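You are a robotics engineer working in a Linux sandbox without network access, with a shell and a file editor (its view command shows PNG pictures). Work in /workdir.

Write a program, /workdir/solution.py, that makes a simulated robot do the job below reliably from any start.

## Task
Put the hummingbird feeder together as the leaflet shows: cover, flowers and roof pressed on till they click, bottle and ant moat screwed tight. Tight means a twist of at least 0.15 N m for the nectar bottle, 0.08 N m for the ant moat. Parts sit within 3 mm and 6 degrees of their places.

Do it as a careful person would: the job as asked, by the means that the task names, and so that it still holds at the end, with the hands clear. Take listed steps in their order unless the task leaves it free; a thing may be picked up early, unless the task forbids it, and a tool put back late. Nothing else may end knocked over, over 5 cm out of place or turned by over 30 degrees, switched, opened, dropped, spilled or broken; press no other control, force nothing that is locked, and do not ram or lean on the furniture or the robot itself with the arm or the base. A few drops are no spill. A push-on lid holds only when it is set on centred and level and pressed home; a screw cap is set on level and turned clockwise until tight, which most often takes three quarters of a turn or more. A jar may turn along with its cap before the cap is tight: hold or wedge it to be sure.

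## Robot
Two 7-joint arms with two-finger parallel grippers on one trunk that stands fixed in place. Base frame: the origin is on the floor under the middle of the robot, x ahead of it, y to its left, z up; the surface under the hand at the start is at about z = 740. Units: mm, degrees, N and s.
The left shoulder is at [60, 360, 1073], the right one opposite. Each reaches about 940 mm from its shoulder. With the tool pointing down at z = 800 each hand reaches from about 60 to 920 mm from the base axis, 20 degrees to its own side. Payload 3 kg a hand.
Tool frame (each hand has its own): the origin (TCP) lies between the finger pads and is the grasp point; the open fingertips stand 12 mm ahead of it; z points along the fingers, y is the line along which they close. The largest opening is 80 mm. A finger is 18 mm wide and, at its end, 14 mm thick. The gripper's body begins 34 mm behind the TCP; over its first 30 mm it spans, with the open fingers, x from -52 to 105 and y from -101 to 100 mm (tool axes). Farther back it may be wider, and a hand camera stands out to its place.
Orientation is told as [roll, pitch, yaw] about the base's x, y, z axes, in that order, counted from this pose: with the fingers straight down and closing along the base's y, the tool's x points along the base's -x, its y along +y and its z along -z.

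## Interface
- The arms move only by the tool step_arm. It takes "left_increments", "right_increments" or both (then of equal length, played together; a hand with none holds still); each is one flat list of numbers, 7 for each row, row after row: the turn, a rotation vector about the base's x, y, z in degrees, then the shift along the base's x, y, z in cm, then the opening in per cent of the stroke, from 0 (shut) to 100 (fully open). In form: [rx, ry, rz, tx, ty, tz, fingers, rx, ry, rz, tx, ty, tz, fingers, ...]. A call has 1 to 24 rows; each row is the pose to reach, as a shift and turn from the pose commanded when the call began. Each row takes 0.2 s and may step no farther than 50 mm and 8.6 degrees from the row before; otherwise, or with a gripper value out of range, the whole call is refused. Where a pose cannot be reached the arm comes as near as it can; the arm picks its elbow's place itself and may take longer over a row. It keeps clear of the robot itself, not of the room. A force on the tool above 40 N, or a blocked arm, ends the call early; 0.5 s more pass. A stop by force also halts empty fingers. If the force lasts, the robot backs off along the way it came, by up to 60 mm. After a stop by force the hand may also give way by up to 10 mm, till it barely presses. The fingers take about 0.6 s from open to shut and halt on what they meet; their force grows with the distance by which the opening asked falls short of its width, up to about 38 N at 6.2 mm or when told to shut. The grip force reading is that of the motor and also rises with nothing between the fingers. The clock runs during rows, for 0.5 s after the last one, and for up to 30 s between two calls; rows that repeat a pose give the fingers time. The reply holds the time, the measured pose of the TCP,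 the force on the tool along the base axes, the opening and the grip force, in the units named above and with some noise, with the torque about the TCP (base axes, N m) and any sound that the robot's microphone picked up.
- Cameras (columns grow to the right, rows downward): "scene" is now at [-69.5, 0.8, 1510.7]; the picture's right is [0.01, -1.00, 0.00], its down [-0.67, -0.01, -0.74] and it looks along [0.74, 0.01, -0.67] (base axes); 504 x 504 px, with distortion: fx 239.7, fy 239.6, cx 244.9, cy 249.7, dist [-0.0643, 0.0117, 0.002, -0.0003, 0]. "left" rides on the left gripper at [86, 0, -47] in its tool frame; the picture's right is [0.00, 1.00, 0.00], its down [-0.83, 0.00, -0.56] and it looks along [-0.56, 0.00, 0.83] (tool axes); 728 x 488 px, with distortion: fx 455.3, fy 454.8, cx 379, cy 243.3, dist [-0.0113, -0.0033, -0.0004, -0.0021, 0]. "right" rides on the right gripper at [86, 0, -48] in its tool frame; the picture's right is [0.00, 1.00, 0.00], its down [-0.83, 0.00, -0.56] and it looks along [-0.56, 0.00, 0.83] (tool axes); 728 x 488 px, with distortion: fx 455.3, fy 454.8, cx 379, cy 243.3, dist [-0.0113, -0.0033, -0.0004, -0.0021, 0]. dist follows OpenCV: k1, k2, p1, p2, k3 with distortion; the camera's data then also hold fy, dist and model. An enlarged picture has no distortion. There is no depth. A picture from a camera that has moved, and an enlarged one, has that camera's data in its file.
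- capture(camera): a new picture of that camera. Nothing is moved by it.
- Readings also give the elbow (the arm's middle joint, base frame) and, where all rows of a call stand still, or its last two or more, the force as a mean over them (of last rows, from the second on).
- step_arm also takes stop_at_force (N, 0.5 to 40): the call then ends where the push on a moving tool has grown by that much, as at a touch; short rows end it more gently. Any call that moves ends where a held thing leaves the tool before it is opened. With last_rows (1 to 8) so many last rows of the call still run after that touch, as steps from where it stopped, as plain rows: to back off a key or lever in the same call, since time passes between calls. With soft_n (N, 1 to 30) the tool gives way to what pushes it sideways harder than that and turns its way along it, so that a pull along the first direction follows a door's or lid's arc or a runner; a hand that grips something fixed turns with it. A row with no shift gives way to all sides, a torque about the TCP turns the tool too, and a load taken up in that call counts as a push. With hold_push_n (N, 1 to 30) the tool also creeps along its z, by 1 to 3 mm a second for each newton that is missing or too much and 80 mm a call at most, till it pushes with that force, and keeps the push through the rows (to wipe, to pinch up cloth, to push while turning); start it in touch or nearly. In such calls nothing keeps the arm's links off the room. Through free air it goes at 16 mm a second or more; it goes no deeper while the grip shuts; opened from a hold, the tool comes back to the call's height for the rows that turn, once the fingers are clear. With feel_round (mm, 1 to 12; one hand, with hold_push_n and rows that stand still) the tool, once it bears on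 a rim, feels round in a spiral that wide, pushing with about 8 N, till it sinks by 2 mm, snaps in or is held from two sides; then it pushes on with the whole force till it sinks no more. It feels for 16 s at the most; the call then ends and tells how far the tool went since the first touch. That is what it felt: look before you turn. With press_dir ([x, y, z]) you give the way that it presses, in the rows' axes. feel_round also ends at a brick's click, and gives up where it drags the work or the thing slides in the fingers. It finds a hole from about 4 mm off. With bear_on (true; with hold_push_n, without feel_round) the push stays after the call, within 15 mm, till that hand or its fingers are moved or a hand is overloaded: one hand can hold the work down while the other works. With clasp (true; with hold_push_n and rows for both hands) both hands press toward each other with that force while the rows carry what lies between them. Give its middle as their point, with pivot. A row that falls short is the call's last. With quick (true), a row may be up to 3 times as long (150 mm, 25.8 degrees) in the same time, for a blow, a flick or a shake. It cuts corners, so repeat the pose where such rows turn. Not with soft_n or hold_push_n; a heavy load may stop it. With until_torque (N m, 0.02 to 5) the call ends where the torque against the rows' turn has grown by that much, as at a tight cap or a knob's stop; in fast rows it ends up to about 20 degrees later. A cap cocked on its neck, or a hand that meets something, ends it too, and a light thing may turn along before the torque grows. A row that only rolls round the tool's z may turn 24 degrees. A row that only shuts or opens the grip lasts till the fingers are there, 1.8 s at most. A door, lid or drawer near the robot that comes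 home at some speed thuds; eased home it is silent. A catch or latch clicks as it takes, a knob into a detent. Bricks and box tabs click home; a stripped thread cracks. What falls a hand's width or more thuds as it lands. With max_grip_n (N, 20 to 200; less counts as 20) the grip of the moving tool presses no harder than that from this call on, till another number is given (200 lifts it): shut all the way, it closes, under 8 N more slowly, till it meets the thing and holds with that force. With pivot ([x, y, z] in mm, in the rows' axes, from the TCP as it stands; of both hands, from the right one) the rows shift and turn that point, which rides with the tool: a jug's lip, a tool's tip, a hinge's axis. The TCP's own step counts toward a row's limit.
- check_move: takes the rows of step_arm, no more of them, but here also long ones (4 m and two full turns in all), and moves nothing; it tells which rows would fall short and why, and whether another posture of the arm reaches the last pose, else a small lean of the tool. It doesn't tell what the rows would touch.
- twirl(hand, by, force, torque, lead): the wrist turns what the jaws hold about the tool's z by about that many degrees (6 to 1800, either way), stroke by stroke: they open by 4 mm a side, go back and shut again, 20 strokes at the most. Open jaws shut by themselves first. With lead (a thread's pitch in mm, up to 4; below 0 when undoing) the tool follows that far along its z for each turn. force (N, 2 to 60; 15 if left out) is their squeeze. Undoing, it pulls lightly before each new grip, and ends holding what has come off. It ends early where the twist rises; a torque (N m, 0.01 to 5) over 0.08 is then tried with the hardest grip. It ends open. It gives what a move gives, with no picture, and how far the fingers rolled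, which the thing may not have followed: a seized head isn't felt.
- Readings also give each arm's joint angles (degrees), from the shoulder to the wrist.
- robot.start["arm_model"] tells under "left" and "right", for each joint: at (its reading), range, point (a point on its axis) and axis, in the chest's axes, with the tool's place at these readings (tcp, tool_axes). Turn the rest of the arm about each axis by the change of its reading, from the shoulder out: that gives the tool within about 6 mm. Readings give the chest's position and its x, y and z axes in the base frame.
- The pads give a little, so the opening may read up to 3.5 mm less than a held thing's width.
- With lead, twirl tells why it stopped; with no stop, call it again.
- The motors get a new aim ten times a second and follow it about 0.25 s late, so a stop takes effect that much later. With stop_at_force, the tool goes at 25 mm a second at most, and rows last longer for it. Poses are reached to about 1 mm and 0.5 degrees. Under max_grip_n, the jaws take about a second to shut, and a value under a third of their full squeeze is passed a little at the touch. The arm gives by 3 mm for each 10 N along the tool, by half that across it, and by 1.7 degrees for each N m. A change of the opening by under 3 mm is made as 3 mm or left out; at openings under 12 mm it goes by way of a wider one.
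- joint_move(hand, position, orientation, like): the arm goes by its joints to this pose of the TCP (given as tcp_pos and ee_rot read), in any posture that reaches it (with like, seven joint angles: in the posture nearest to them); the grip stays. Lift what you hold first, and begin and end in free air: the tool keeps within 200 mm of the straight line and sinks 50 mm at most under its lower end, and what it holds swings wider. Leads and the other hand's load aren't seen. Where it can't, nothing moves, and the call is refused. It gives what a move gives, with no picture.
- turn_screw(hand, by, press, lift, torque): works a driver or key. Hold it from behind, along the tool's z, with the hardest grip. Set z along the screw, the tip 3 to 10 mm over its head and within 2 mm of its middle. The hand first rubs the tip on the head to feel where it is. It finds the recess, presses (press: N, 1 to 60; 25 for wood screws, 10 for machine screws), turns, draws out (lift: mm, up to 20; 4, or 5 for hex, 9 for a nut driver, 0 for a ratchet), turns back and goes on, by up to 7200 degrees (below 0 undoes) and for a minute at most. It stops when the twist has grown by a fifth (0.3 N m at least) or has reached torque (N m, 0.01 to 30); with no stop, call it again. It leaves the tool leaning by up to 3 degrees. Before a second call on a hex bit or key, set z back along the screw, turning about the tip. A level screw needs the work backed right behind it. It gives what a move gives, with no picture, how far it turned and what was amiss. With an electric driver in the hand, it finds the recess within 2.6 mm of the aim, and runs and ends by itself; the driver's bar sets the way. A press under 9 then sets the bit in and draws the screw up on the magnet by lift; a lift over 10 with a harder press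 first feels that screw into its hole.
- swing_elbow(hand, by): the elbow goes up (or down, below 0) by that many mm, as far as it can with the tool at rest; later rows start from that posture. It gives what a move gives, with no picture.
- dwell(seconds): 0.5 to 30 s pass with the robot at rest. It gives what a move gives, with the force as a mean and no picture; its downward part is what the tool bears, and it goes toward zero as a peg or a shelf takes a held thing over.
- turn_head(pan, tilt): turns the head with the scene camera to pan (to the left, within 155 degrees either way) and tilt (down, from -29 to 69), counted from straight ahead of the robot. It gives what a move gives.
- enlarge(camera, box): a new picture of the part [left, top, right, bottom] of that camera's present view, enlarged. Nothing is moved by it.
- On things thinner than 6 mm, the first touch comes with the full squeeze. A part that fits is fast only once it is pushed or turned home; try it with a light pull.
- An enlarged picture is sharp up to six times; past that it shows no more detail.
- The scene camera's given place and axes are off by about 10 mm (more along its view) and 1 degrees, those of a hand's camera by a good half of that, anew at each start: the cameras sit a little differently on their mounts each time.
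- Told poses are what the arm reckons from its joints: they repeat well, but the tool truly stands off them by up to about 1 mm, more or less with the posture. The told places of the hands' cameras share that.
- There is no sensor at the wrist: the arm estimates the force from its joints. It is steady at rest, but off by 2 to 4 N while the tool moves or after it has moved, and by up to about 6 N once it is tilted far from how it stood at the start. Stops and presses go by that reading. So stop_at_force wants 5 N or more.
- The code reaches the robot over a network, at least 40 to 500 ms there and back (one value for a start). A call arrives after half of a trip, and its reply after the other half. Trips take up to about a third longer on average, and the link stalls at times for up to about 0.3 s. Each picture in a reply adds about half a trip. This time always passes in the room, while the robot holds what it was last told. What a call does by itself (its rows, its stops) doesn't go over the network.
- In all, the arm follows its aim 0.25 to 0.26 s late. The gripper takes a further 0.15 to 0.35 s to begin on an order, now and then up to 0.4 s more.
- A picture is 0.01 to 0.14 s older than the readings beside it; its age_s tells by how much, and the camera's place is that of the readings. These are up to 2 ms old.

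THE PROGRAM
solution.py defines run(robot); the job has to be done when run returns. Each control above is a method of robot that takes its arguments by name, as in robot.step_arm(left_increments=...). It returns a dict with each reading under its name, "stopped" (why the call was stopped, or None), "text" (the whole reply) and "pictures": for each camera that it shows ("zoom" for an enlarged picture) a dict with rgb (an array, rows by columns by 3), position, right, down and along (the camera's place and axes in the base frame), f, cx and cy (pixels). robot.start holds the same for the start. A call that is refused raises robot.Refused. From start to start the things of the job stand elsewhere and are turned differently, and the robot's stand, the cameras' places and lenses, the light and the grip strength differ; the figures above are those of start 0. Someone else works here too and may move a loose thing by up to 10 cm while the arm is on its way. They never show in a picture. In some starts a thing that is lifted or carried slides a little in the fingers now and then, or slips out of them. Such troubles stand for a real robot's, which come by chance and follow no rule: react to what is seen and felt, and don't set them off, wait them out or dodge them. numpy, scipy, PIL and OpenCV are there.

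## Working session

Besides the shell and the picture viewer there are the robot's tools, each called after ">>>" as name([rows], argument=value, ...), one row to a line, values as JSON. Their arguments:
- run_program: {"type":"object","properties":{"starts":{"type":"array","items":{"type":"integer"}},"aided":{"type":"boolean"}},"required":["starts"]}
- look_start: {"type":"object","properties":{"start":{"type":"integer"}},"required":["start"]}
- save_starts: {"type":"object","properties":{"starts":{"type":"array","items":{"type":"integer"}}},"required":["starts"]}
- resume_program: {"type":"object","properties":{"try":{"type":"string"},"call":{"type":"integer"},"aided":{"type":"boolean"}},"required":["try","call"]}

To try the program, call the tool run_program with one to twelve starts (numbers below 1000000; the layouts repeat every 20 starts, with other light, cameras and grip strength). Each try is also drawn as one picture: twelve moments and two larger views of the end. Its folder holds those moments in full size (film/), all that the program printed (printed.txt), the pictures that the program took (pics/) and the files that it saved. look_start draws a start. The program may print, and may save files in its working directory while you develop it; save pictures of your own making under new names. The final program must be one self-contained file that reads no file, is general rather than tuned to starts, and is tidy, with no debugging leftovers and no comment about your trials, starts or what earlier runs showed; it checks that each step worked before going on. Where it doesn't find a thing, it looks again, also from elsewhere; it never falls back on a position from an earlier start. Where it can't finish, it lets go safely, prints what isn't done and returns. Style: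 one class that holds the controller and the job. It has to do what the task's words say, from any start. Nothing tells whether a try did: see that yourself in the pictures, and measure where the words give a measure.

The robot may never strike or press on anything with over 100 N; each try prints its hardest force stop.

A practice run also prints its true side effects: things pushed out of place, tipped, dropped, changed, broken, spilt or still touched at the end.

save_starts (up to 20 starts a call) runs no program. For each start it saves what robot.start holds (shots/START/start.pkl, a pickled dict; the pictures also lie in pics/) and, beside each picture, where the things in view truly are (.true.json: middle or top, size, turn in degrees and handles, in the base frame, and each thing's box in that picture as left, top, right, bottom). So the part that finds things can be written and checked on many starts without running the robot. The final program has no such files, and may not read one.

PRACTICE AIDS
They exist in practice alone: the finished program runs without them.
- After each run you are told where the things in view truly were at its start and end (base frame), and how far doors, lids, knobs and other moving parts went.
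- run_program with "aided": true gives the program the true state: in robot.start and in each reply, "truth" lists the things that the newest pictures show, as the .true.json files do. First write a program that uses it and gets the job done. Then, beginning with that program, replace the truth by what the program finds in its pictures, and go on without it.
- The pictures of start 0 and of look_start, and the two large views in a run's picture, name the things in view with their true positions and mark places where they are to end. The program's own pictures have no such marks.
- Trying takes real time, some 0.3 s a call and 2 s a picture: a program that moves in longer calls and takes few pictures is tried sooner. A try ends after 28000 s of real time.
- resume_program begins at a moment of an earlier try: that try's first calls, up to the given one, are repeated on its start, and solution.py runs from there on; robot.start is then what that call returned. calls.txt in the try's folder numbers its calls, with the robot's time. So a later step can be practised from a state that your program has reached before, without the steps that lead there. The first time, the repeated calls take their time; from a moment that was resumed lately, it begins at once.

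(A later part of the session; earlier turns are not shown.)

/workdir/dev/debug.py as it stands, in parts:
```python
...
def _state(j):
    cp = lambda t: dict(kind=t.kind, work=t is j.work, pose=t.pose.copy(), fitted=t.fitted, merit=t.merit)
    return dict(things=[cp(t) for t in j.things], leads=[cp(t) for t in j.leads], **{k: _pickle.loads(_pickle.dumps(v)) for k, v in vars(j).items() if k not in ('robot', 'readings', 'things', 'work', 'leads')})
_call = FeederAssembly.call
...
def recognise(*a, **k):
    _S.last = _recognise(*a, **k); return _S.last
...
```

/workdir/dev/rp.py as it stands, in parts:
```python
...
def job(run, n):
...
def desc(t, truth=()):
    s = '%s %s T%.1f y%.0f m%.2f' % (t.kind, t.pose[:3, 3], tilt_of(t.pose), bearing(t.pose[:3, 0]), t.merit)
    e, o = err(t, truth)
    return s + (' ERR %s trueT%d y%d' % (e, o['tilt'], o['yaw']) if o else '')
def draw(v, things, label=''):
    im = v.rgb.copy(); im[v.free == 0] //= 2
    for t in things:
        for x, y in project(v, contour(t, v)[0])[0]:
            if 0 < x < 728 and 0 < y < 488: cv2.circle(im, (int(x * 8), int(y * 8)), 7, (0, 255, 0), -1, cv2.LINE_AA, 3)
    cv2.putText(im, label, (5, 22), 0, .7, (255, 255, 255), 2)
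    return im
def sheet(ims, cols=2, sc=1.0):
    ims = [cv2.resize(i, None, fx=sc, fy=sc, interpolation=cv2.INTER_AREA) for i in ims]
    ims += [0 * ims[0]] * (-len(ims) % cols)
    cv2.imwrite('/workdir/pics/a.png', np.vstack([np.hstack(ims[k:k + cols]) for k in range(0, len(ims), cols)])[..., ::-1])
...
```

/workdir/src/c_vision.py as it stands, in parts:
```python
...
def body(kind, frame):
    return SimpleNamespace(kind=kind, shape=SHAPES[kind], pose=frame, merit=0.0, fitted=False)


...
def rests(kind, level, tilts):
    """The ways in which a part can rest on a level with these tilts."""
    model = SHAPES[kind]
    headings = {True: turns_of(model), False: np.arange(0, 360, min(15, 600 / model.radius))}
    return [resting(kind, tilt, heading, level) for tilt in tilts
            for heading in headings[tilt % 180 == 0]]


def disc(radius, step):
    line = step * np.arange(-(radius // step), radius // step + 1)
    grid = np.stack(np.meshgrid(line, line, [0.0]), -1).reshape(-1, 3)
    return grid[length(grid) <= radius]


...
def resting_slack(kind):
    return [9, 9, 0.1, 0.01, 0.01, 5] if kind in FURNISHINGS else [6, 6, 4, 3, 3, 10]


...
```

```bash
cd /workdir; sed -i "s/if k not in ('robot', 'readings', 'things', 'work', 'leads')})/if k not in ('robot', 'readings', 'things', 'work', 'leads', 'carry_out')})/" dev/debug.py; grep -v ARM runs/026_start0/log.txt | cut -c1-200
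```

```text
 620.7 c3  rest d [0. 0. 0.] rot [0.0, 0.0, 0.0] F [0.7, -0.6, 0.9] M [0.07, 0.17, 0.09] aim [-0.   0.   0.7] [-0.03, 0.22, 0.15] None None
 622.1 c4  plain 5 d [ 0.1  0.  -0.4] rot [0.0, 0.0, 0.0] F [-0.2, -1.7, 4.9] M [-0.01, 0.28, 0.09] aim [-0.   0.  -1.9] [-0.03, 0.22, 0.15] None None
 623.5 c5  plain 10 d [-0.1  0.2 -0.7] rot [0.0, 0.0, 0.0] F [-1.0, -3.2, 10.5] M [-0.12, 0.37, 0.11] aim [-0.   0.  -4.5] [-0.03, 0.22, 0.15] None None
 624.9 c6  plain 15 d [ 0.2  0.5 -0.9] rot [0.0, 0.0, 0.0] F [-0.7, -3.3, 14.0] M [-0.13, 0.35, 0.07] aim [-0.   0.  -7.1] [-0.03, 0.22, 0.15] None None
 626.4 c7  plain 0 d [0.4 0.5 0.2] rot [0.06, -0.08, 0.0] F [1.8, -0.2, 1.4] M [0.05, 0.22, 0.11] aim [-0.   0.   0.7] [-0.03, 0.22, 0.15] None None
 627.8 c8  fb 5 d [ 0.5  0.5 -0.2] rot [0.0, 0.0, 0.0] F [0.8, -1.7, 5.4] M [-0.02, 0.3, 0.12] aim [-0.   0.  -1.9] [-0.03, 0.22, 0.15] None None
 629.2 c9  fb 10 d [ 0.   0.1 -0.5] rot [0.06, -0.08, 0.0] F [1.7, 0.2, 9.3] M [-0.11, 0.24, 0.09] aim [-0.7 -0.6 -4.5] [-0.03, 0.22, 0.15] None None
 630.6 c10  fb 15 d [-0.1  0.1 -0.8] rot [0.06, -0.08, 0.0] F [1.2, -0.6, 12.1] M [-0.11, 0.26, 0.08] aim [-0.7 -0.7 -7.1] [-0.09, 0.3, 0.15] None None
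 632.0 c11  fb 20 d [ 0.2  0.5 -1. ] rot [0.0, 0.0, 0.0] F [-1.4, -1.9, 16.3] M [-0.05, -0.08, 0.04] aim [-0.6 -0.9 -9.7] [-0.15, 0.38, 0.15] None None
 633.4 c12  fb 25 d [ 0.5  0.3 -1.2] rot [-0.0, 0.0, 0.1] F [-1.9, -1.2, 19.8] M [-0.02, -0.08, 0.05] aim [ -0.8  -1.5 -12.3] [-0.15, 0.38, 0.15] None None
 634.8 c13  fb 30 d [ 0.3  0.5 -1.9] rot [0.12, -0.16, 0.1] F [0.2, 0.2, 22.9] M [-0.03, -0.05, 0.1] aim [ -1.5  -1.9 -14.9] [-0.15, 0.38, 0.15] None None
 636.2 c14  fb 30 d [ 0.3  0.3 -2.4] rot [0.17, -0.25, 0.2] F [0.8, 0.6, 21.7] M [0.06, -0.09, 0.12] aim [ -1.9  -2.6 -14.9] [-0.26, 0.55, 0.15] None None
 637.6 c15  fb 30 d [ 0.1  0.  -2.5] rot [0.31, -0.27, 0.2] F [3.3, 4.1, 21.4] M [-0.13, -0.15, 0.08] aim [ -2.2  -3.  -14.9] [-0.44, 0.79, 0.15] None None
 639.0 c16  side 1 d [ 0.3  0.3 -2.8] rot [0.12, -0.16, 0.3] F [0.4, -0.4, 22.9] M [0.18, -0.05, 0.07] aim [ -1.9  -2.3 -14.9] [-0.75, 1.06, 0.15] None None
 640.4 c17  side 2 d [ 0.4  0.5 -3. ] rot [0.06, -0.08, 0.3] F [0.4, -3.4, 20.6] M [0.41, -0.19, 0.1] aim [ -1.3  -1.7 -14.9] [-0.75, 1.06, 0.15] None None
 641.9 c18  side 3 d [ 0.7  0.7 -3.5] rot [-0.06, 0.08, 0.3] F [-2.0, -3.8, 20.1] M [0.34, 0.07, 0.04] aim [ -0.8  -1.1 -14.9] [-0.75, 1.06, 0.15] None None
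 643.3 c19  side 4 d [ 0.7  1.  -4. ] rot [0.0, -0.0, 0.3] F [-1.5, -1.9, 18.9] M [0.23, -0.02, 0.05] aim [ -0.3  -0.5 -14.9] [-0.75, 1.06, 0.15] None None
 644.7 c20  side 5 d [ 1.1  1.3 -4.2] rot [-0.06, 0.08, 0.2] F [0.6, -4.0, 19.6] M [0.31, 0.33, 0.14] aim [  0.2   0.1 -14.9] [-0.75, 1.06, 0.15] None None
 646.1 c21  side 6 d [ 1.2  1.6 -4.6] rot [-0.2, 0.11, 0.2] F [-1.6, -3.8, 17.9] M [0.16, 0.05, 0.09] aim [  0.7   0.7 -14.9] [-0.75, 1.06, 0.15] None None
 647.5 c22  side 7 d [ 1.6  2.  -4.8] rot [-0.25, 0.19, 0.3] F [-3.6, -4.9, 20.8] M [0.21, -0.1, 0.09] aim [  1.2   1.4 -14.9] [-0.75, 1.06, 0.15] None None
 648.9 c23  side 8 d [ 2.1  2.7 -4.7] rot [-0.25, 0.19, 0.3] F [-1.3, -4.0, 17.2] M [0.22, 0.17, 0.17] aim [  1.7   2.  -14.9] [-0.75, 1.06, 0.15] None None
 650.3 c24  side 9 d [ 3.1  4.  -5.4] rot [-0.2, 0.11, 0.3] F [-0.4, -4.1, 17.4] M [0.47, 0.17, 0.23] aim [  2.2   2.6 -14.9] [-0.75, 1.06, 0.15] None None
 651.7 c25  side 10 d [ 3.2  4.1 -5.5] rot [-0.2, 0.11, 0.3] F [-1.3, -3.7, 16.7] M [0.33, 0.13, 0.25] aim [  2.7   3.2 -14.9] [-0.75, 1.06, 0.15] None None
 653.1 c26  side 11 d [ 3.6  4.5 -5.6] rot [-0.25, 0.19, 0.2] F [-0.9, -3.3, 18.2] M [0.35, 0.05, 0.08] aim [  3.3   3.8 -14.9] [-0.75, 1.06, 0.15] None None
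 654.5 c27  half d [-0.6 -0.8 -5.1] rot [-0.2, 0.11, 0.3] F [2.1, 2.7, 3.6] M [0.27, -0.17, -0.07] aim [-1.2 -1.5 -7.1] [-0.39, 0.64, 0.15] None None
 656.7 c28  zero d [-0.2 -0.3  0.3] rot [-0.31, 0.27, 0.3] F [0.9, -0.2, -1.1] M [0.05, 0.16, 0.0] aim [-0.   0.   0.7] [-0.03, 0.22, 0.15] None None
 662.4 c32  rest d [0. 0. 0.] rot [0.0, 0.0, 0.0] F [-1.0, 0.1, 2.0] M [-0.05, 0.04, -0.06] aim [ 0.2 -0.   0.3] [0.14, 0.05, -0.11] None None
 663.8 c33  ff 4 d [ 0.   0.1 -0.3] rot [0.0, 0.0, 0.0] F [-1.4, -0.2, 4.2] M [0.0, 0.01, -0.07] aim [-0.1 -0.4 -1.8] [0.04, 0.16, -0.11] None None
 665.2 c34  ff 7 d [ 0.  -0.1 -0.5] rot [0.0, 0.0, 0.0] F [-0.1, 1.5, 6.7] M [-0.02, 0.12, -0.07] aim [-0.3 -0.7 -3.3] [-0.03, 0.24, -0.11] None None
 666.7 c35  ff 10 d [-0.2 -0.2 -0.6] rot [0.06, -0.08, 0.0] F [0.7, 1.1, 9.2] M [-0.07, 0.13, -0.05] aim [-0.6 -1.  -4.9] [-0.1, 0.33, -0.11] None None
 668.1 c36  ff 13 d [-0.1 -0.2 -0.8] rot [0.0, 0.0, 0.0] F [-0.3, 0.3, 12.3] M [-0.1, 0.17, -0.05] aim [-0.8 -1.3 -6.5] [-0.17, 0.41, -0.11] None None
 669.5 c37  ff 16 d [ 0.  -0.5 -0.9] rot [0.08, 0.06, -0.0] F [0.1, -0.8, 14.2] M [-0.11, 0.04, -0.06] aim [-1.  -1.6 -8. ] [-0.24, 0.5, -0.11] None None
 670.9 c38  ff 19 d [ 0.1 -0.5 -1. ] rot [0.08, 0.06, -0.0] F [-0.2, 0.5, 18.1] M [0.03, 0.1, -0.06] aim [-1.3 -1.9 -9.6] [-0.32, 0.58, -0.11] None None
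 672.3 c39  ff 22 d [ 0.2 -0.4 -1.1] rot [0.08, 0.06, 0.1] F [-1.0, -0.8, 20.7] M [-0.03, 0.16, -0.03] aim [ -1.5  -2.2 -11.1] [-0.39, 0.66, -0.11] None None
 673.7 c40  ff 25 d [ 0.  -0.5 -1.2] rot [0.14, -0.02, 0.1] F [0.6, 0.7, 23.2] M [-0.07, 0.24, 0.0] aim [ -1.7  -2.5 -12.7] [-0.46, 0.75, -0.11] None None
 675.1 c41  ff 28 d [ 0.  -0.3 -1.3] rot [0.14, -0.02, 0.1] F [1.2, 0.3, 22.3] M [0.2, -0.11, 0.01] aim [ -2.   -2.8 -14.3] [-0.53, 0.83, -0.11] None None
 676.5 c42  ff 31 d [ 0.4 -0.2 -2.1] rot [0.14, -0.02, 0.1] F [2.7, 0.1, 25.6] M [0.1, 0.22, -0.02] aim [ -2.2  -3.1 -15.8] [-0.6, 0.92, -0.11] None None
 678.7 c43  zero d [ 0.3 -0.3  0.1] rot [0.14, -0.02, -0.4] F [1.3, 0.1, -0.6] M [-0.03, 0.1, 0.08] aim [ 0.2 -0.   0.3] [0.14, 0.05, -0.11] None None
 682.7 c45   plan left roof [784.5 388.5 746. ] T0.0 y-0 m0.82 ERR [ 0.5 -0.5  0. ] trueT0 y-78 cost11.5 open44 slant0 pitch0 gz33.5 tw7
 690.5 c48   RAISE fetch AttributeError("Can't get local object 'run.<locals>.co'")
Traceback (most recent call last):
  File "solution.py", line 1485, in g
    try: r = f(self, *a, **k)
             ~^^^^^^^^^^^^^^^
  File "solution.py", line 1118, in fetch
    views.append(self.look())
                 ~~~~~~~~~^^
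  File "solution.py", line 1476, in _look2
    _pickle.dump(dict(pic={**pic, 'rgb': cv2.imencode('.png', pic['rgb'])[1]}, tool=self.tool(), width=self.readings[self.hand + '_grip_width'], truth=_S.truth, state=_state(self)), open('v/%03d.pkl' 
                                                                                                                                                                       ~~~~~~^^^^^^
  File "solution.py", line 1449, in _state
    return dict(things=[cp(t) for t in j.things], leads=[cp(t) for t in j.leads], **{k: _pickle.loads(_pickle.dumps(v)) for k, v in vars(j).items() if k not in ('robot', 'readings', 'things', 'work', 
                                                                                                      ~~~~~~~~~~~~~^^^
AttributeError: Can't get local object 'run.<locals>.co'
```

```bash
cd /workdir && cat runs/02[0-5]*/log.txt | grep -o "heard: [a-z, ]*" | sort | uniq -c; awk '/===== lay_in washer/,/===== g bottle/' runs/025_start4/log.txt | grep -vE "observe True (perch|roof)" | cut -c1-215 | head -48
```

```text
      4 heard: pop
     74 heard: snap
      2 heard: snap, pop
 526.1 c195  ===== lay_in washer
 526.1 c195    plan left washer [664.2 388.8 755.6] T0.0 y0 m0.71 ERR [-3.8  2.8  4.1] trueT0 y-91 cost15.2 open42 slant0 pitch0 gz14.5 tw6
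 536.0 c198    LOOK 49 left [664.1 388.6 879.9] tw7 sl0 j7 -51.4 cpu191
 536.0 c198    observe True washer [666.5 385.8 754.2] T0.0 y-0 m0.76 ERR [-1.5 -0.2  2.7] trueT0 y-91
 536.0 c198    plan left washer [666.5 385.8 754.2] T0.0 y-0 m0.76 ERR [-1.5 -0.2  2.7] trueT0 y-91 cost12.6 open42 slant0 pitch0 gz14.5 tw7
 539.1 c200    LOOK 50 left [666.  385.6 803.4] tw7 sl0 j7 -54.3 cpu192
 539.1 c200    observe True washer [666.4 385.4 754.3] T0.0 y-0 m0.72 ERR [-1.6 -0.6  2.8] trueT0 y-91
 539.1 c200    plan left washer [666.5 385.5 754.2] T0.0 y0 m0.72 ERR [-1.5 -0.5  2.7] trueT0 y-91 cost12.5 open42 slant0 pitch0 gz14.5 tw7
 544.5 c202    ARM left {'stop_at_force': 7} [666.7, 386.0, 769.1] [0.0, 0.0, -36.2] F [-0.2, 0.6, 0.8] M [-0.15, -0.18, -0.13] w 42.0 []
 546.0 c203    ARM left {} [666.7, 385.9, 769.1] [0.0, 0.0, -36.2] F [-0.2, 0.6, 0.7] M [-0.15, -0.18, -0.13] w 23.2 []
 548.0 c204     INHAND washer true [-0.8  0.7 45.6] believed [-0.   0.  12.4] tilt 0 slant0 z800
 551.4 c205      INHAND washer true [249.9 257.6 114.2] believed [-0.   0.  12.4] tilt 0 slant0 z869
 551.4 c206     LOOK 51 left [464.8  90.3 868.6] tw0 sl0 j7 -49.3 cpu192
 551.4 c206     held False m0.04 washer [464.8  90.2 853.7] T0.1 y-42 m0.72 ERR [-203.2 -295.8  102.2] trueT0 y-91 change [-0.  0. -0.] [ 0.  0. -0.]
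 551.4 c206     RAISE hover RuntimeError('the washer has slipped out')
 551.4 c206    FORGET washer [464.8  90.2 853.7] T0.1 y-42 m0.72 ERR [-203.2 -295.8  102.2] trueT0 y-91
 553.6 c207    ARM left {} [465.0, 90.6, 868.5] [0.0, -0.1, -78.5] F [0.5, -0.1, 0.8] M [-0.09, 0.04, -0.23] w 42.0 []
 557.6 c210     LOOK 52 left [453.5 146.9 979.9] tw-5 sl0 j7 -46.8 cpu192
 562.4 c212     LOOK 53 left [522.  102.2 980. ] tw-95 sl0 j7 -141.1 cpu193
 570.4 c215     LOOK 54 left [407.4  78.9 980.2] tw96 sl0 j7 52.9 cpu193
 570.4 c215     new washer [671.3 389.  751.4] T1.7 y-0 m0.73 ERR [ 3.2  2.9 -0.1] trueT0 y-91
 570.4 c215    plan left washer [671.3 389.  751.4] T1.7 y-0 m0.73 ERR [ 3.2  2.9 -0.1] trueT0 y-91 cost12.9 open42 slant2 pitch0 gz14.5 tw43
 575.3 c217    LOOK 55 left [669.2 386.8 875.5] tw43 sl2 j7 -13.3 cpu194
 575.3 c217    observe True washer [666.5 385.4 754.4] T0.0 y-0 m0.79 ERR [-1.5 -0.6  2.9] trueT0 y-91
 575.3 c217    plan left washer [666.5 385.4 754.4] T0.0 y-0 m0.79 ERR [-1.5 -0.6  2.9] trueT0 y-91 cost12.7 open42 slant0 pitch0 gz14.5 tw42
 578.3 c219    LOOK 56 left [666.3 385.6 803.9] tw43 sl0 j7 -16.7 cpu194
 578.3 c219    observe True washer [667.1 385.2 754.2] T0.0 y-0 m0.73 ERR [-0.9 -0.8  2.7] trueT0 y-91
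 578.3 c219    plan left washer [666.8 385.3 754.2] T0.0 y-0 m0.73 ERR [-1.2 -0.7  2.7] trueT0 y-91 cost12.7 open42 slant0 pitch0 gz14.5 tw43
 583.7 c221    ARM left {'stop_at_force': 7} [667.0, 385.2, 768.8] [-0.2, -0.1, -0.1] F [0.2, 0.3, 1.0] M [-0.2, -0.04, -0.07] w 42.0 []
 585.3 c222    ARM left {} [667.0, 385.2, 768.9] [0.3, 0.0, -0.1] F [0.6, 0.0, 0.7] M [-0.18, -0.07, -0.11] w 23.2 []
 587.2 c223     INHAND washer true [-1.4  0.7 44.7] believed [ 0.2 -0.1 12.2] tilt 0 slant0 z799
 590.6 c224      INHAND washer true [248.4 258.3 115.7] believed [ 0.2 -0.1 12.2] tilt 0 slant0 z868
 590.6 c225     LOOK 57 left [465.1  90.1 868.3] tw1 sl0 j7 -45.4 cpu195
 590.6 c225     held False m0.04 washer [465.1  90.2 853.6] T0.1 y-78 m0.73 ERR [-202.9 -295.8  102.1] trueT0 y-91 change [0. 0. 0.] [ 0.  0. -0.]
 590.6 c225     RAISE hover RuntimeError('the washer has slipped out')
 590.6 c225    FORGET washer [465.1  90.2 853.6] T0.1 y-78 m0.73 ERR [-202.9 -295.8  102.1] trueT0 y-91
 593.0 c226    ARM left {} [465.1, 90.4, 868.0] [0.3, -0.1, -78.1] F [0.4, 0.4, -0.2] M [-0.03, 0.08, -0.3] w 42.0 []
 597.0 c229     LOOK 58 left [453.2 146.9 980.3] tw-5 sl0 j7 -48.2 cpu195
 601.8 c231     LOOK 59 left [522.3 101.4 979.6] tw-94 sl0 j7 -139.8 cpu195
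 609.8 c234     LOOK 60 left [408.1  79.3 980. ] tw95 sl0 j7 50.7 cpu196
 609.8 c234     new washer [669.8 388.2 751.7] T1.9 y-0 m0.71 ERR [1.8 2.1 0.2] trueT0 y-91
 609.8 c234    plan left washer [669.8 388.2 751.7] T1.9 y-0 m0.71 ERR [1.8 2.1 0.2] trueT0 y-91 cost12.9 open42 slant2 pitch0 gz14.5 tw43
 614.7 c236    LOOK 61 left [667.6 384.6 876.6] tw43 sl2 j7 -7.8 cpu196
 614.7 c236    observe True washer [666.6 385.1 754.6] T0.0 y-0 m0.76 ERR [-1.4 -0.9  3.1] trueT0 y-91
 614.7 c236    plan left washer [666.6 385.1 754.6] T0.0 y-0 m0.76 ERR [-1.4 -0.9  3.1] trueT0 y-91 cost12.7 open42 slant0 pitch0 gz14.5 tw43
 617.7 c238    LOOK 62 left [666.2 385.1 804. ] tw43 sl0 j7 -12.0 cpu197
 617.7 c238    observe True washer [666.8 384.8 754. ] T0.0 y-0 m0.73 ERR [-1.2 -1.2  2.5] trueT0 y-91
 617.7 c238    plan left washer [666.8 385.  754.1] T0.0 y0 m0.73 ERR [-1.2 -1.   2.6] trueT0 y-91 cost12.7 open42 slant0 pitch0 gz14.5 tw43
```

```bash
cd /workdir && for s in 0 2 11 17 10; do echo "## $s"; awk '/===== lay_in washer/,/===== g bottle/' runs/025_start$s/log.txt | grep -E "plan|ARM|INHAND|RAISE|measure" | cut -c1-200 | awk '/plan/{p=$0;next} {if(p)print p; p=""; print}' | sed -E 's/ M \[[^]]*\]//; s/ +/ /g' | head -9; done
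```

```text
## 0
 422.5 c202 plan left washer [661.7 364. 752.6] T0.0 y0 m0.75 ERR [-0.3 0. 1.1] trueT0 y-78 cost12.7 open42 slant0 pitch0 gz14.5 tw45
 426.7 c204 ARM left {'stop_at_force': 7} [661.4, 364.2, 767.0] [0.1, 0.0, 0.1] F [-1.4, 0.7, 0.5] w 41.7 []
 428.1 c205 ARM left {} [661.4, 364.3, 767.1] [0.1, -0.1, 0.1] F [-1.2, 0.8, 0.7] w 23.9 []
 429.7 c206 INHAND washer true [ 0.3 -0.3 13. ] believed [-0.3 -0. 12. ] tilt 0 slant0 z797
 439.5 c211 ARM left {'stop_at_force': 7} [454.9, 122.6, 816.8] [0.2, -0.1, -74.6] F [-2.7, 0.0, 1.7] w 23.9 ['stopped in row 10 (left hand): touch']
 440.7 c212 ARM left {} [454.9, 122.5, 816.8] [0.2, -0.1, -74.6] F [-2.6, 0.0, 1.4] w 32.9 []
 443.5 c215 measure True [ 0.4 -0.7 -1.4] washer [455.6 121.5 781.1] T1.0 y4 m0.78 ERR [ 1.6 -0.5 -1.4] trueT0 y-152
## 2
 423.1 c195 plan left washer [525.7 450. 752.2] T0.0 y0 m0.79 ERR [-1.3 -1. 0.7] trueT0 y-89 cost11.1 open42 slant0 pitch0 gz14.5 tw16
 427.2 c197 ARM left {'stop_at_force': 7} [525.8, 450.6, 767.4] [-0.1, 0.0, -17.8] F [-1.5, 0.4, -0.1] w 42.2 []
 428.2 c198 ARM left {} [525.8, 450.6, 767.5] [-0.1, 0.0, -17.8] F [-1.5, 0.4, 0.0] w 24.3 []
 429.7 c199 INHAND washer true [-1.1 0.9 13.2] believed [-0.1 0. 12.8] tilt 1 slant0 z798
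 438.6 c204 ARM left {'stop_at_force': 7} [431.8, 211.4, 816.1] [-0.3, 0.2, -69.9] F [-1.2, -0.4, 1.7] w 24.3 ['stopped in row 9 (left hand): touch']
 439.6 c205 ARM left {} [431.8, 211.5, 816.1] [-0.3, 0.2, -69.9] F [-1.1, -0.3, 1.4] w 32.3 []
 442.3 c208 measure True [ 0. 0.5 -0.8] washer [431.5 210.8 781.7] T1.1 y26 m0.74 ERR [-1.5 -0.1 -0.8] trueT0 y-145
## 11
 435.1 c199 plan left washer [633.1 519.2 753.1] T0.0 y0 m0.73 ERR [-0.9 0.2 1.6] trueT0 y-106 cost12.2 open42 slant0 pitch0 gz14.5 tw12
 439.1 c201 ARM left {'stop_at_force': 7} [633.2, 519.2, 767.5] [0.0, -0.1, -18.1] F [-0.1, -0.2, -0.3] w 42.2 []
 440.3 c202 ARM left {} [633.2, 519.2, 767.5] [0.0, -0.1, -17.6] F [-0.2, -1.1, -0.9] w 24.4 []
 441.9 c203 INHAND washer true [-1.3 0. 13. ] believed [ 0.1 -0. 11.9] tilt 0 slant0 z798
 451.4 c208 ARM left {'stop_at_force': 7} [452.8, 61.6, 816.4] [0.0, 0.0, -79.7] F [-0.9, 1.1, 5.1] w 24.4 []
 453.0 c209 ARM left {} [452.9, 61.6, 816.4] [0.0, 0.0, -79.5] F [0.0, 0.6, 0.4] w 32.4 []
 455.7 c212 measure True [ 0.7 -1. -1.6] washer [452.9 60.5 780.9] T4.6 y22 m0.69 ERR [ 0.1 0.5 -1.6] trueT0 y-168
## 17
 427.8 c197 plan left washer [520.8 373.7 752.3] T0.0 y-0 m0.75 ERR [-0.2 0.7 0.8] trueT0 y-98 cost11.0 open42 slant0 pitch0 gz14.5 tw25
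 432.2 c199 ARM left {'stop_at_force': 7} [521.2, 373.0, 766.4] [-0.2, -0.5, -17.8] F [0.2, -0.1, 2.2] w 41.7 []
 433.6 c200 ARM left {} [520.7, 373.2, 766.5] [-0.2, -0.5, -17.8] F [0.6, -0.3, 1.3] w 22.0 ['stopped in row 1 (left hand): the held thing left the tool; the commanded pose i
 435.2 c201 INHAND washer true [ 0.5 0.4 11.5] believed [ 0.1 0. 11.7] tilt 0 slant1 z796
 444.3 c206 INHAND washer true [ 0.4 0.1 11.5] believed [-0. 0.1 12.5] tilt 2 slant1 z816
 444.3 c206 ARM left {'stop_at_force': 7} [434.0, 169.7, 816.5] [0.0, -0.7, -73.6] F [0.5, 0.3, 1.1] w 22.0 ['stopped in row 9 (left hand): touch']
 445.5 c207 ARM left {} [434.0, 169.7, 816.5] [0.0, -0.7, -73.6] F [0.5, 0.4, 1.0] w 32.1 []
 448.4 c210 measure True [ 0.1 0.7 -0.9] washer [434.1 169.9 781.6] T1.1 y11 m0.69 ERR [ 0. -0.1 -0.9] trueT0 y-153
## 10
 513.2 c212 plan left washer [620.2 369.8 753.1] T0.0 y0 m0.69 ERR [-1.8 -0.2 1.6] trueT0 y-86 cost12.0 open42 slant0 pitch0 gz14.5 tw26
 517.8 c214 ARM left {'stop_at_force': 7} [620.3, 369.6, 767.7] [-0.1, 0.1, -18.2] F [1.2, -0.2, 0.4] w 42.9 []
 518.9 c215 ARM left {} [620.3, 369.6, 767.8] [-0.1, 0.1, -18.2] F [1.1, -0.2, 0.4] w 23.2 []
 519.4 c216 INHAND washer true [-3.8 0.6 13.8] believed [ 0.2 0. 12.2] tilt 0 slant0 z768
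 519.4 c216 ARM left {} [620.2, 369.6, 767.8] [-0.1, 0.1, -18.2] F [1.1, -0.3, 0.2] w 23.2 ['stopped in row 1 (left hand): the held thing left the tool; the commanded pose is
 519.4 c216 RAISE move RuntimeError('the arm was stopped on its way')
 521.1 c217 INHAND washer true [-3.8 0.6 54. ] believed [ 0.2 0. 12.2] tilt 0 slant0 z808
 523.8 c218 INHAND washer true [205. 235.2 115.1] believed [ 0.2 0. 12.2] tilt 0 slant0 z868
 523.8 c219 RAISE hover RuntimeError('the washer has slipped out')
```

```bash
cd /workdir && awk '/===== g bottle/,0' runs/025_start10/log.txt | grep -E "ARM|INHAND|RAISE|held|feeder" | cut -c1-200 | sed -E 's/ M \[[^]]*\]//; s/ +/ /g' | head -28; grep -E "RAISE|INHAND" runs/025_start10/log.txt | head -30 | cut -c1-150 | grep -vE "INHAND (flower|washer)"; sed -n '/===== press_on roof/,/plan_pick/p' runs/025_start2/log.txt | cut -c1-200 | sed -E 's/ M \[[^]]*\]//; s/ +/ /g' | tail -22
```

```text
 585.7 c252 ARM right {'stop_at_force': 7} [719.3, -166.3, 857.9] [0.2, -0.1, 55.0] F [-0.1, -0.8, 0.1] w 73.9 []
 587.5 c253 ARM right {} [719.3, -166.4, 858.0] [0.1, -0.1, 55.0] F [-0.1, -0.4, 0.0] w 55.1 []
 589.2 c254 INHAND bottle true [-2.2 -0.1 49.8] believed [ 0.1 -0.1 49.1] tilt 0 slant0 z888
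 595.8 c257 held True m0.72 bottle [433.9 122.7 851. ] T0.2 y172 m0.74 ERR [1.7 1.6 3. ] trueT0 y83 change [-0.5 -0.3 2.7] [-0.1 0.2 -1.2]
 595.8 c257 feeder True cover [435. 121.9 767.9] T0.0 y30 m0.79 ERR [ 1. 0.9 -0.1] trueT0 y-96 merit 0.75
 602.7 c260 ARM right {'stop_at_force': 7} [435.6, 122.3, 910.4] [-0.1, -0.3, -130.8] F [-0.6, -1.6, 3.0] w 55.1 ['stopped in row 8 (right hand): touch']
 604.3 c261 ARM right {'stop_at_force': 7} [434.9, 122.2, 910.5] [-0.1, -0.4, -130.8] F [-1.0, -1.0, 3.8] w 55.1 ['stopped in row 5 (right hand): touch']
 609.0 c264 ARM right {'stop_at_force': 7} [436.8, 123.5, 910.5] [-0.1, -0.3, -130.8] F [-0.9, -1.2, 0.2] w 55.1 ['stopped in row 9 (right hand): touch']
 610.6 c265 ARM right {'stop_at_force': 7} [436.9, 123.5, 910.5] [-0.1, -0.3, -130.8] F [-1.5, -2.1, 0.5] w 55.1 ['stopped in row 4 (right hand): touch']
 615.0 c268 INHAND bottle true [-0.7 -0.1 50.5] believed [ 0.4 -0. 46.4] tilt 0 slant0 z910
 615.0 c268 ARM right {'stop_at_force': 7} [433.8, 120.6, 910.5] [-0.1, -0.3, -130.8] F [0.2, 1.2, 0.8] w 55.1 ['stopped in row 8 (right hand): touch']
 616.6 c269 ARM right {'stop_at_force': 7} [433.1, 120.2, 910.4] [-0.1, -0.3, -130.8] F [0.3, -2.0, -0.7] w 55.1 ['stopped in row 5 (right hand): touch']
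 621.0 c272 ARM right {'stop_at_force': 7} [437.1, 121.0, 910.5] [-0.1, -0.3, -130.8] F [-0.1, -0.8, -1.9] w 55.1 ['stopped in row 7 (right hand): touch']
 622.6 c273 ARM right {'stop_at_force': 7} [437.2, 121.0, 910.5] [-0.1, -0.3, -130.8] F [0.0, -1.1, -1.4] w 55.1 ['stopped in row 4 (right hand): touch']
 627.1 c276 ARM right {'stop_at_force': 7} [433.0, 122.1, 910.5] [-0.1, -0.3, -130.8] F [-0.5, -0.7, 0.2] w 55.1 ['stopped in row 8 (right hand): touch']
 628.7 c277 ARM right {'stop_at_force': 7} [433.1, 122.0, 910.5] [-0.1, -0.3, -130.8] F [-1.0, -1.7, 0.5] w 55.1 ['stopped in row 5 (right hand): touch']
 633.3 c280 ARM right {'stop_at_force': 7} [436.1, 119.4, 910.7] [0.2, -0.5, -130.6] F [1.3, -1.4, -1.0] w 55.1 ['stopped in row 8 (right hand): touch']
 635.0 c281 ARM right {'stop_at_force': 7} [435.9, 119.5, 910.6] [0.1, -0.5, -130.7] F [-0.5, -1.5, -0.8] w 55.1 ['stopped in row 5 (right hand): touch']
 639.5 c284 ARM right {'stop_at_force': 7} [434.4, 124.9, 910.3] [-0.1, -0.4, -130.6] F [-0.6, -1.9, -1.0] w 55.1 ['stopped in row 8 (right hand): touch']
 641.1 c285 ARM right {'stop_at_force': 7} [434.7, 123.9, 910.3] [-0.1, -0.4, -130.6] F [-0.8, -0.6, -3.5] w 55.1 ['stopped in row 5 (right hand): touch']
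 648.5 c288 ARM right {} [456.0, -250.5, 910.7] [-0.3, -0.5, 91.2] F [1.6, -1.9, 2.6] w 54.8 ['heard: pop', 'stopped in row 20 (right hand): the force on the tool passed its
 648.5 c288 RAISE move RuntimeError('the arm was stopped on its way')
 654.9 c291 held True m0.67 bottle [434.9 121.7 847.8] T0.5 y173 m0.74 ERR [1.3 1.1 2.8] trueT0 y83 change [ 0.3 0.5 -0.2] [ 0.3 -0.1 -0.6]
 654.9 c291 feeder False cover [435. 121.9 767.9] T0.0 y30 m0.79 ERR [ 1. 0.9 -49.1] trueT0 y-100 merit 0.24
 658.4 c293 feeder False cover [435. 121.9 767.9] T0.0 y30 m0.79 ERR [ -50. -46.1 -136.1] trueT1 y-107 merit 0.20
 664.7 c294 INHAND bottle true [-1.7 -0.4 49.1] believed [ 0.3 -0.1 46.6] tilt 0 slant0 z1045
 667.0 c296 feeder False cover [435. 121.9 767.9] T0.0 y30 m0.79 ERR [ 67. 7.9 -137.1] trueT0 y38 merit 0.17
 675.0 c299 feeder False cover [435. 121.9 767.9] T0.0 y30 m0.79 ERR [ -67. -8.1 -136.1] trueT0 y-142 merit 0.20
  74.3 c24     INHAND basin true [  0.6 -54.3  10.1] believed [  0.  -54.4  10.7] tilt 0 slant0 z797
 158.3 c55     INHAND ring true [ 0.  84.3 11.5] believed [ 0.6 84.1 10.7] tilt 0 slant0 z800
 192.3 c72     INHAND cover true [-1.3  0.5 11.8] believed [ 0.4 -0.  11.3] tilt 0 slant0 z804
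 519.4 c216     RAISE move RuntimeError('the arm was stopped on its way')
 523.8 c219     RAISE hover RuntimeError('the washer has slipped out')
 589.2 c254      INHAND bottle true [-2.2 -0.1 49.8] believed [ 0.1 -0.1 49.1] tilt 0 slant0 z888
 615.0 c268     INHAND bottle true [-0.7 -0.1 50.5] believed [ 0.4 -0.  46.4] tilt 0 slant0 z910
 648.5 c288       RAISE move RuntimeError('the arm was stopped on its way')
 664.7 c294       INHAND bottle true [-1.7 -0.4 49.1] believed [ 0.3 -0.1 46.6] tilt 0 slant0 z1045
 675.0 c299      RAISE hover RuntimeError('the feeder is not to be seen')
 698.4 c309      RAISE hover RuntimeError('the feeder is not to be seen')
 722.1 c319      RAISE hover RuntimeError('the feeder is not to be seen')
 745.6 c329      RAISE hover RuntimeError('the feeder is not to be seen')
 768.9 c339      RAISE hover RuntimeError('the feeder is not to be seen')
 792.4 c349      RAISE hover RuntimeError('the feeder is not to be seen')
 799.3 c350     INHAND bottle true [-15.1   8.   39.8] believed [ 0.5 -0.2 47.1] tilt 21 slant2 z883
 802.1 c352    INHAND bottle true [-15.1   6.3  39.6] believed [ 0.5 -0.2 47.1] tilt 21 slant2 z883
 608.3 c276 observe True perch tray [597.5 545.3 739.9] T0.0 y0 m0.52
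 608.3 c276 plan left roof [651.4 451.4 745.9] T0.0 y-0 m0.79 ERR [-0.6 -0.6 -0.1] trueT0 y-89 cost8.2 open44 slant0 pitch0 gz33.5 tw90
 610.4 c278 LOOK 61 left [651.1 451.2 814.1] tw90 sl0 j7 2.3 cpu180
 610.4 c278 observe True roof [650.8 451.2 745.8] T0.0 y-0 m0.80 ERR [-1.2 -0.8 -0.2] trueT0 y-89
 610.4 c278 plan left roof [651.1 451.3 745.8] T0.0 y-0 m0.80 ERR [-0.9 -0.7 -0.2] trueT0 y-89 cost8.2 open44 slant0 pitch0 gz33.5 tw90
 614.6 c280 ARM left {'stop_at_force': 7} [651.5, 451.1, 779.5] [0.4, 0.0, 53.8] F [0.1, -1.0, 0.5] w 44.2 []
 616.3 c281 ARM left {} [651.5, 451.1, 779.5] [0.3, 0.0, 53.8] F [0.3, -1.0, 0.4] w 24.6 []
 617.8 c282 INHAND roof true [-0.6 -0.7 10.3] believed [ 0.1 -0. 10.7] tilt 0 slant0 z809
 620.3 c283 INHAND roof true [-28.8 7.2 116.1] believed [ 0.1 -0. 10.7] tilt 15 slant0 z887
 620.3 c283 ARM left {} [574.8, 371.9, 887.1] [0.4, 0.1, 12.6] F [-0.5, 0.1, 0.4] w 0.0 ['stopped in row 9 (left hand): the held thing left the tool; the commanded pose is now
 620.3 c283 RAISE move RuntimeError('the arm was stopped on its way')
 620.3 c283 FORGET roof [574.7 372. 853.4] T0.1 y-42 m0.80 ERR [-26.3 -14.1 105.4] trueT15 y-117
 621.5 c284 ARM left {} [574.8, 371.9, 887.2] [0.4, 0.1, 12.6] F [-0.5, 0.0, 0.5] w 44.2 []
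 624.4 c287 LOOK 62 left [517.9 359. 980.3] tw58 sl0 j7 -33.2 cpu181
 624.4 c287 new roof [583.5 388. 772.7] T138.1 y8 m0.73 ERR [ -2.3 4.2 -15.4] trueT15 y-117
 624.4 c287 plan left roof [583.5 388. 772.7] T138.1 y8 m0.73 ERR [ -2.3 4.2 -15.4] trueT15 y-117 cost118.1 open44 slant42 pitch96 gz27.4 tw49
 632.0 c289 LOOK 63 left [678.2 402.3 836.8] tw48 sl42 j7 -17.5 cpu185
 632.0 c289 observe True roof [608. 397.2 765.8] T131.8 y-122 m0.55 ERR [ -2.2 -3.2 -20.5] trueT15 y-117
 632.0 c289 plan left roof [608. 397.2 765.8] T131.8 y-122 m0.55 ERR [ -2.2 -3.2 -20.5] trueT15 y-117 cost381.3 open44 slant9 pitch132 gz24.3 tw110
 640.1 c292 LOOK 64 left [602.5 376.8 787.3] tw110 sl9 j7 22.1 cpu188
 640.1 c292 observe True roof [599.2 386.6 758.7] T144.6 y87 m0.70 ERR [ -0.6 13.9 -31. ] trueT15 y-117
 640.1 c292 RAISE plan_pick RuntimeError('there is no way to take hold of the roof')
```

```bash
cd /workdir && grep -h JOINTS runs/025_start*/log.txt | cut -c1-120 | head -30; awk '/===== g bottle/,0' runs/025_start2/log.txt | grep -E "LOOK|plan " | cut -c1-120 | head -12; for s in 0 11 17; do awk '/===== g bottle/,0' runs/025_start$s/log.txt | grep -E "LOOK.*tw1[23]" | awk '{printf "%s %s; ", $5, $(NF-1)}'; echo; done
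```

```text
 510.7 c238     JOINTS [144.3, 31.0, -120.2, 152.2, 35.3, 50.1, -197.2]
 534.9 c246    JOINTS [127.9, 28.7, -100.0, 153.3, 45.6, 41.5, -203.4]
 535.9 c247    JOINTS [130.9, 27.2, -103.1, 153.9, 42.9, 40.9, -201.4]
 537.3 c248    JOINTS [130.9, 27.2, -103.0, 154.0, 42.9, 40.9, -201.4]
 539.0 c249     JOINTS [139.8, 35.8, -115.5, 152.4, 41.5, 52.8, -201.4]
 562.9 c257    JOINTS [125.5, 36.9, -96.9, 152.7, 54.5, 47.1, -209.4]
 563.8 c258    JOINTS [128.5, 32.9, -99.9, 153.6, 49.8, 44.6, -206.2]
 565.0 c259    JOINTS [128.6, 33.0, -100.2, 153.6, 49.7, 44.7, -206.2]
 567.0 c260     JOINTS [138.6, 37.9, -114.2, 152.5, 43.9, 54.1, -203.2]
 590.8 c268    JOINTS [125.1, 36.9, -96.2, 152.8, 54.9, 46.8, -208.8]
 591.8 c269    JOINTS [128.2, 32.6, -99.6, 153.7, 49.7, 44.4, -206.4]
 592.9 c270    JOINTS [128.4, 32.7, -99.8, 153.7, 49.6, 44.6, -206.4]
 594.7 c271     JOINTS [138.4, 37.5, -114.1, 152.5, 43.7, 54.6, -204.5]
 442.3 c208     plan left bottle [ 670.4 -113.6  747.7] T8.3 y0 m0.63 ERR [-1.1  4.   3.1] trueT0 y-88 cost9.2 open74 sl
 447.7 c210     LOOK 52 left [657.9 -84.6 967.8] tw0 sl8 j7 -61.9 cpu164
 447.7 c210     plan left bottle [ 667.5 -107.5  744.5] T0.0 y0 m0.79 ERR [-0.5  1.5  0.5] trueT0 y-88 cost7.2 open74 sl
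 450.7 c212     LOOK 53 left [ 667.7 -107.3  892.7] tw-7 sl0 j7 -65.2 cpu165
 450.7 c212     plan left bottle [ 667.7 -107.3  744.4] T0.0 y-3 m0.77 ERR [-0.3  1.7  0.4] trueT0 y-88 cost7.0 open74 s
 464.2 c219      LOOK 54 left [431.9 210.  962.6] tw129 sl0 j7 49.4 cpu165
 490.6 c230    LOOK 55 left [432.1 209.6 969.7] tw126 sl0 j7 34.6 cpu167
 518.6 c241    LOOK 56 left [430.6 211.8 967.6] tw126 sl0 j7 32.2 cpu169
 547.0 c252    LOOK 57 left [427.8 212.4 965.4] tw126 sl0 j7 31.4 cpu172
 574.9 c263    LOOK 58 left [425.2 212.1 962.2] tw126 sl1 j7 31.1 cpu175
 602.6 c274    LOOK 59 left [424.  212.3 961.1] tw126 sl0 j7 30.7 cpu177
 602.6 c274    plan left roof [651.  450.4 746.2] T0.0 y-0 m0.87 ERR [-1.  -1.6  0.2] trueT0 y-89 cost8.3 open44 slant0 
right -143.5; right -144.2; right -150.0; right -155.1; right -159.1; right -161.9; right -153.9; right -157.4; right -161.2; right -162.7; right -164.1; right -165.3; 
right -147.3; right -156.7; right -162.8; right -166.7; right -168.2; right -170.2; right -170.0; right -167.6; right -168.3; right -168.7; right -168.8; right -169.7; 
right -138.2; right -139.2; right -141.3; right -144.2; right -148.4; right -152.1; right -149.7; right -146.7; right -150.3; right -153.8; right -157.2; right -159.0; 
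```

```bash
cd /workdir && cat > dev/t_lean.py <<'E'
exec(open('/workdir/dev/rp.py').read())
ims=[]
for n in (62,63,64):
    j,v=job('025_2',n)
    o=[o for o in v.truth if o['name']=='copper roof'][0]; print(o)
    c=np.array(o['centre'])*[1,1,0]+[4,-3,0]
    others=[t for t in j.things if t.kind!='roof']
    for tilts in ((0,),(130,),(12,),(24,),(0,12,24,130)):
        t0=time.time()
        f=recognise(body('roof',np.eye(4)),v,rests('roof',742,tilts),c+disc(12,1.6),1.6,resting_slack('roof'),others,tries=3)
        print(n,tilts,desc(f,v.truth),'%.1fs'%(time.time()-t0))
    ims.append(draw(v,[f],str(n)))
sheet(ims,2,0.8)
E
python3 dev/t_lean.py
```

```text
{'name': 'copper roof', 'centre': [601.0, 386.0, 771.0], 'size': [64.0, 64.0, 46.0], 'yaw': -117.0, 'tilt': 15, 'foot_top_z': [737.0, 804.0]}
62 (0,) roof [599.9 387.3 745.2] T4.7 y-0 m0.59 ERR [ 0.  -0.2 -2.8] trueT15 y-117 0.0s
62 (130,) roof [583.4 390.2 772.6] T131.5 y-30 m0.70 ERR [ -2.6  -4.2 -13.7] trueT15 y-117 0.3s
62 (12,) roof [600.  391.7 748.6] T15.5 y100 m0.85 ERR [-1.1 -0.4 -0.3] trueT15 y-117 0.3s
62 (24,) roof [602.3 388.2 760.3] T24.7 y29 m0.63 ERR [-7.2 -2.4 10.2] trueT15 y-117 0.3s
62 (0, 12, 24, 130) roof [600.  391.7 748.6] T15.5 y100 m0.85 ERR [-1.1 -0.4 -0.3] trueT15 y-117 0.8s
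{'name': 'copper roof', 'centre': [601.0, 386.0, 771.0], 'size': [64.0, 64.0, 46.0], 'yaw': -117.0, 'tilt': 15, 'foot_top_z': [737.0, 804.0]}
63 (0,) roof [600.  390.8 744.1] T3.2 y-0 m0.47 ERR [-0.1  5.7 -4. ] trueT15 y-117 0.0s
63 (130,) roof [610.8 398.4 772. ] T131.6 y-117 m0.50 ERR [  2.2  -3.  -14.3] trueT15 y-117 0.3s
63 (12,) roof [600.4 392.2 748.8] T15.3 y80 m0.82 ERR [-0.7  0.1  0. ] trueT15 y-117 0.3s
63 (24,) roof [600.8 391.  751.9] T24.2 y62 m0.53 ERR [-4.6 -3.3  1.9] trueT15 y-117 0.3s
63 (0, 12, 24, 130) roof [600.4 392.2 748.8] T15.3 y80 m0.82 ERR [-0.7  0.1  0. ] trueT15 y-117 0.7s
{'name': 'copper roof', 'centre': [601.0, 386.0, 771.0], 'size': [64.0, 64.0, 46.0], 'yaw': -117.0, 'tilt': 15, 'foot_top_z': [737.0, 804.0]}
64 (0,) roof [599.9 390.6 744.8] T8.6 y-0 m0.62 ERR [-0.8  1.2 -3.5] trueT15 y-117 0.0s
64 (130,) roof [593.3 380.4 768.6] T129.6 y39 m0.72 ERR [  5.9   5.9 -17.1] trueT15 y-117 0.3s
64 (12,) roof [599.8 391.5 748.6] T15.8 y80 m0.89 ERR [-1.3 -0.8 -0.3] trueT15 y-117 0.3s
64 (24,) roof [599.7 391.5 748.7] T15.9 y84 m0.88 ERR [-1.3 -0.8 -0.2] trueT15 y-117 0.3s
64 (0, 12, 24, 130) roof [599.8 391.5 748.6] T15.9 y80 m0.89 ERR [-1.3 -0.8 -0.3] trueT15 y-117 0.8s
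```

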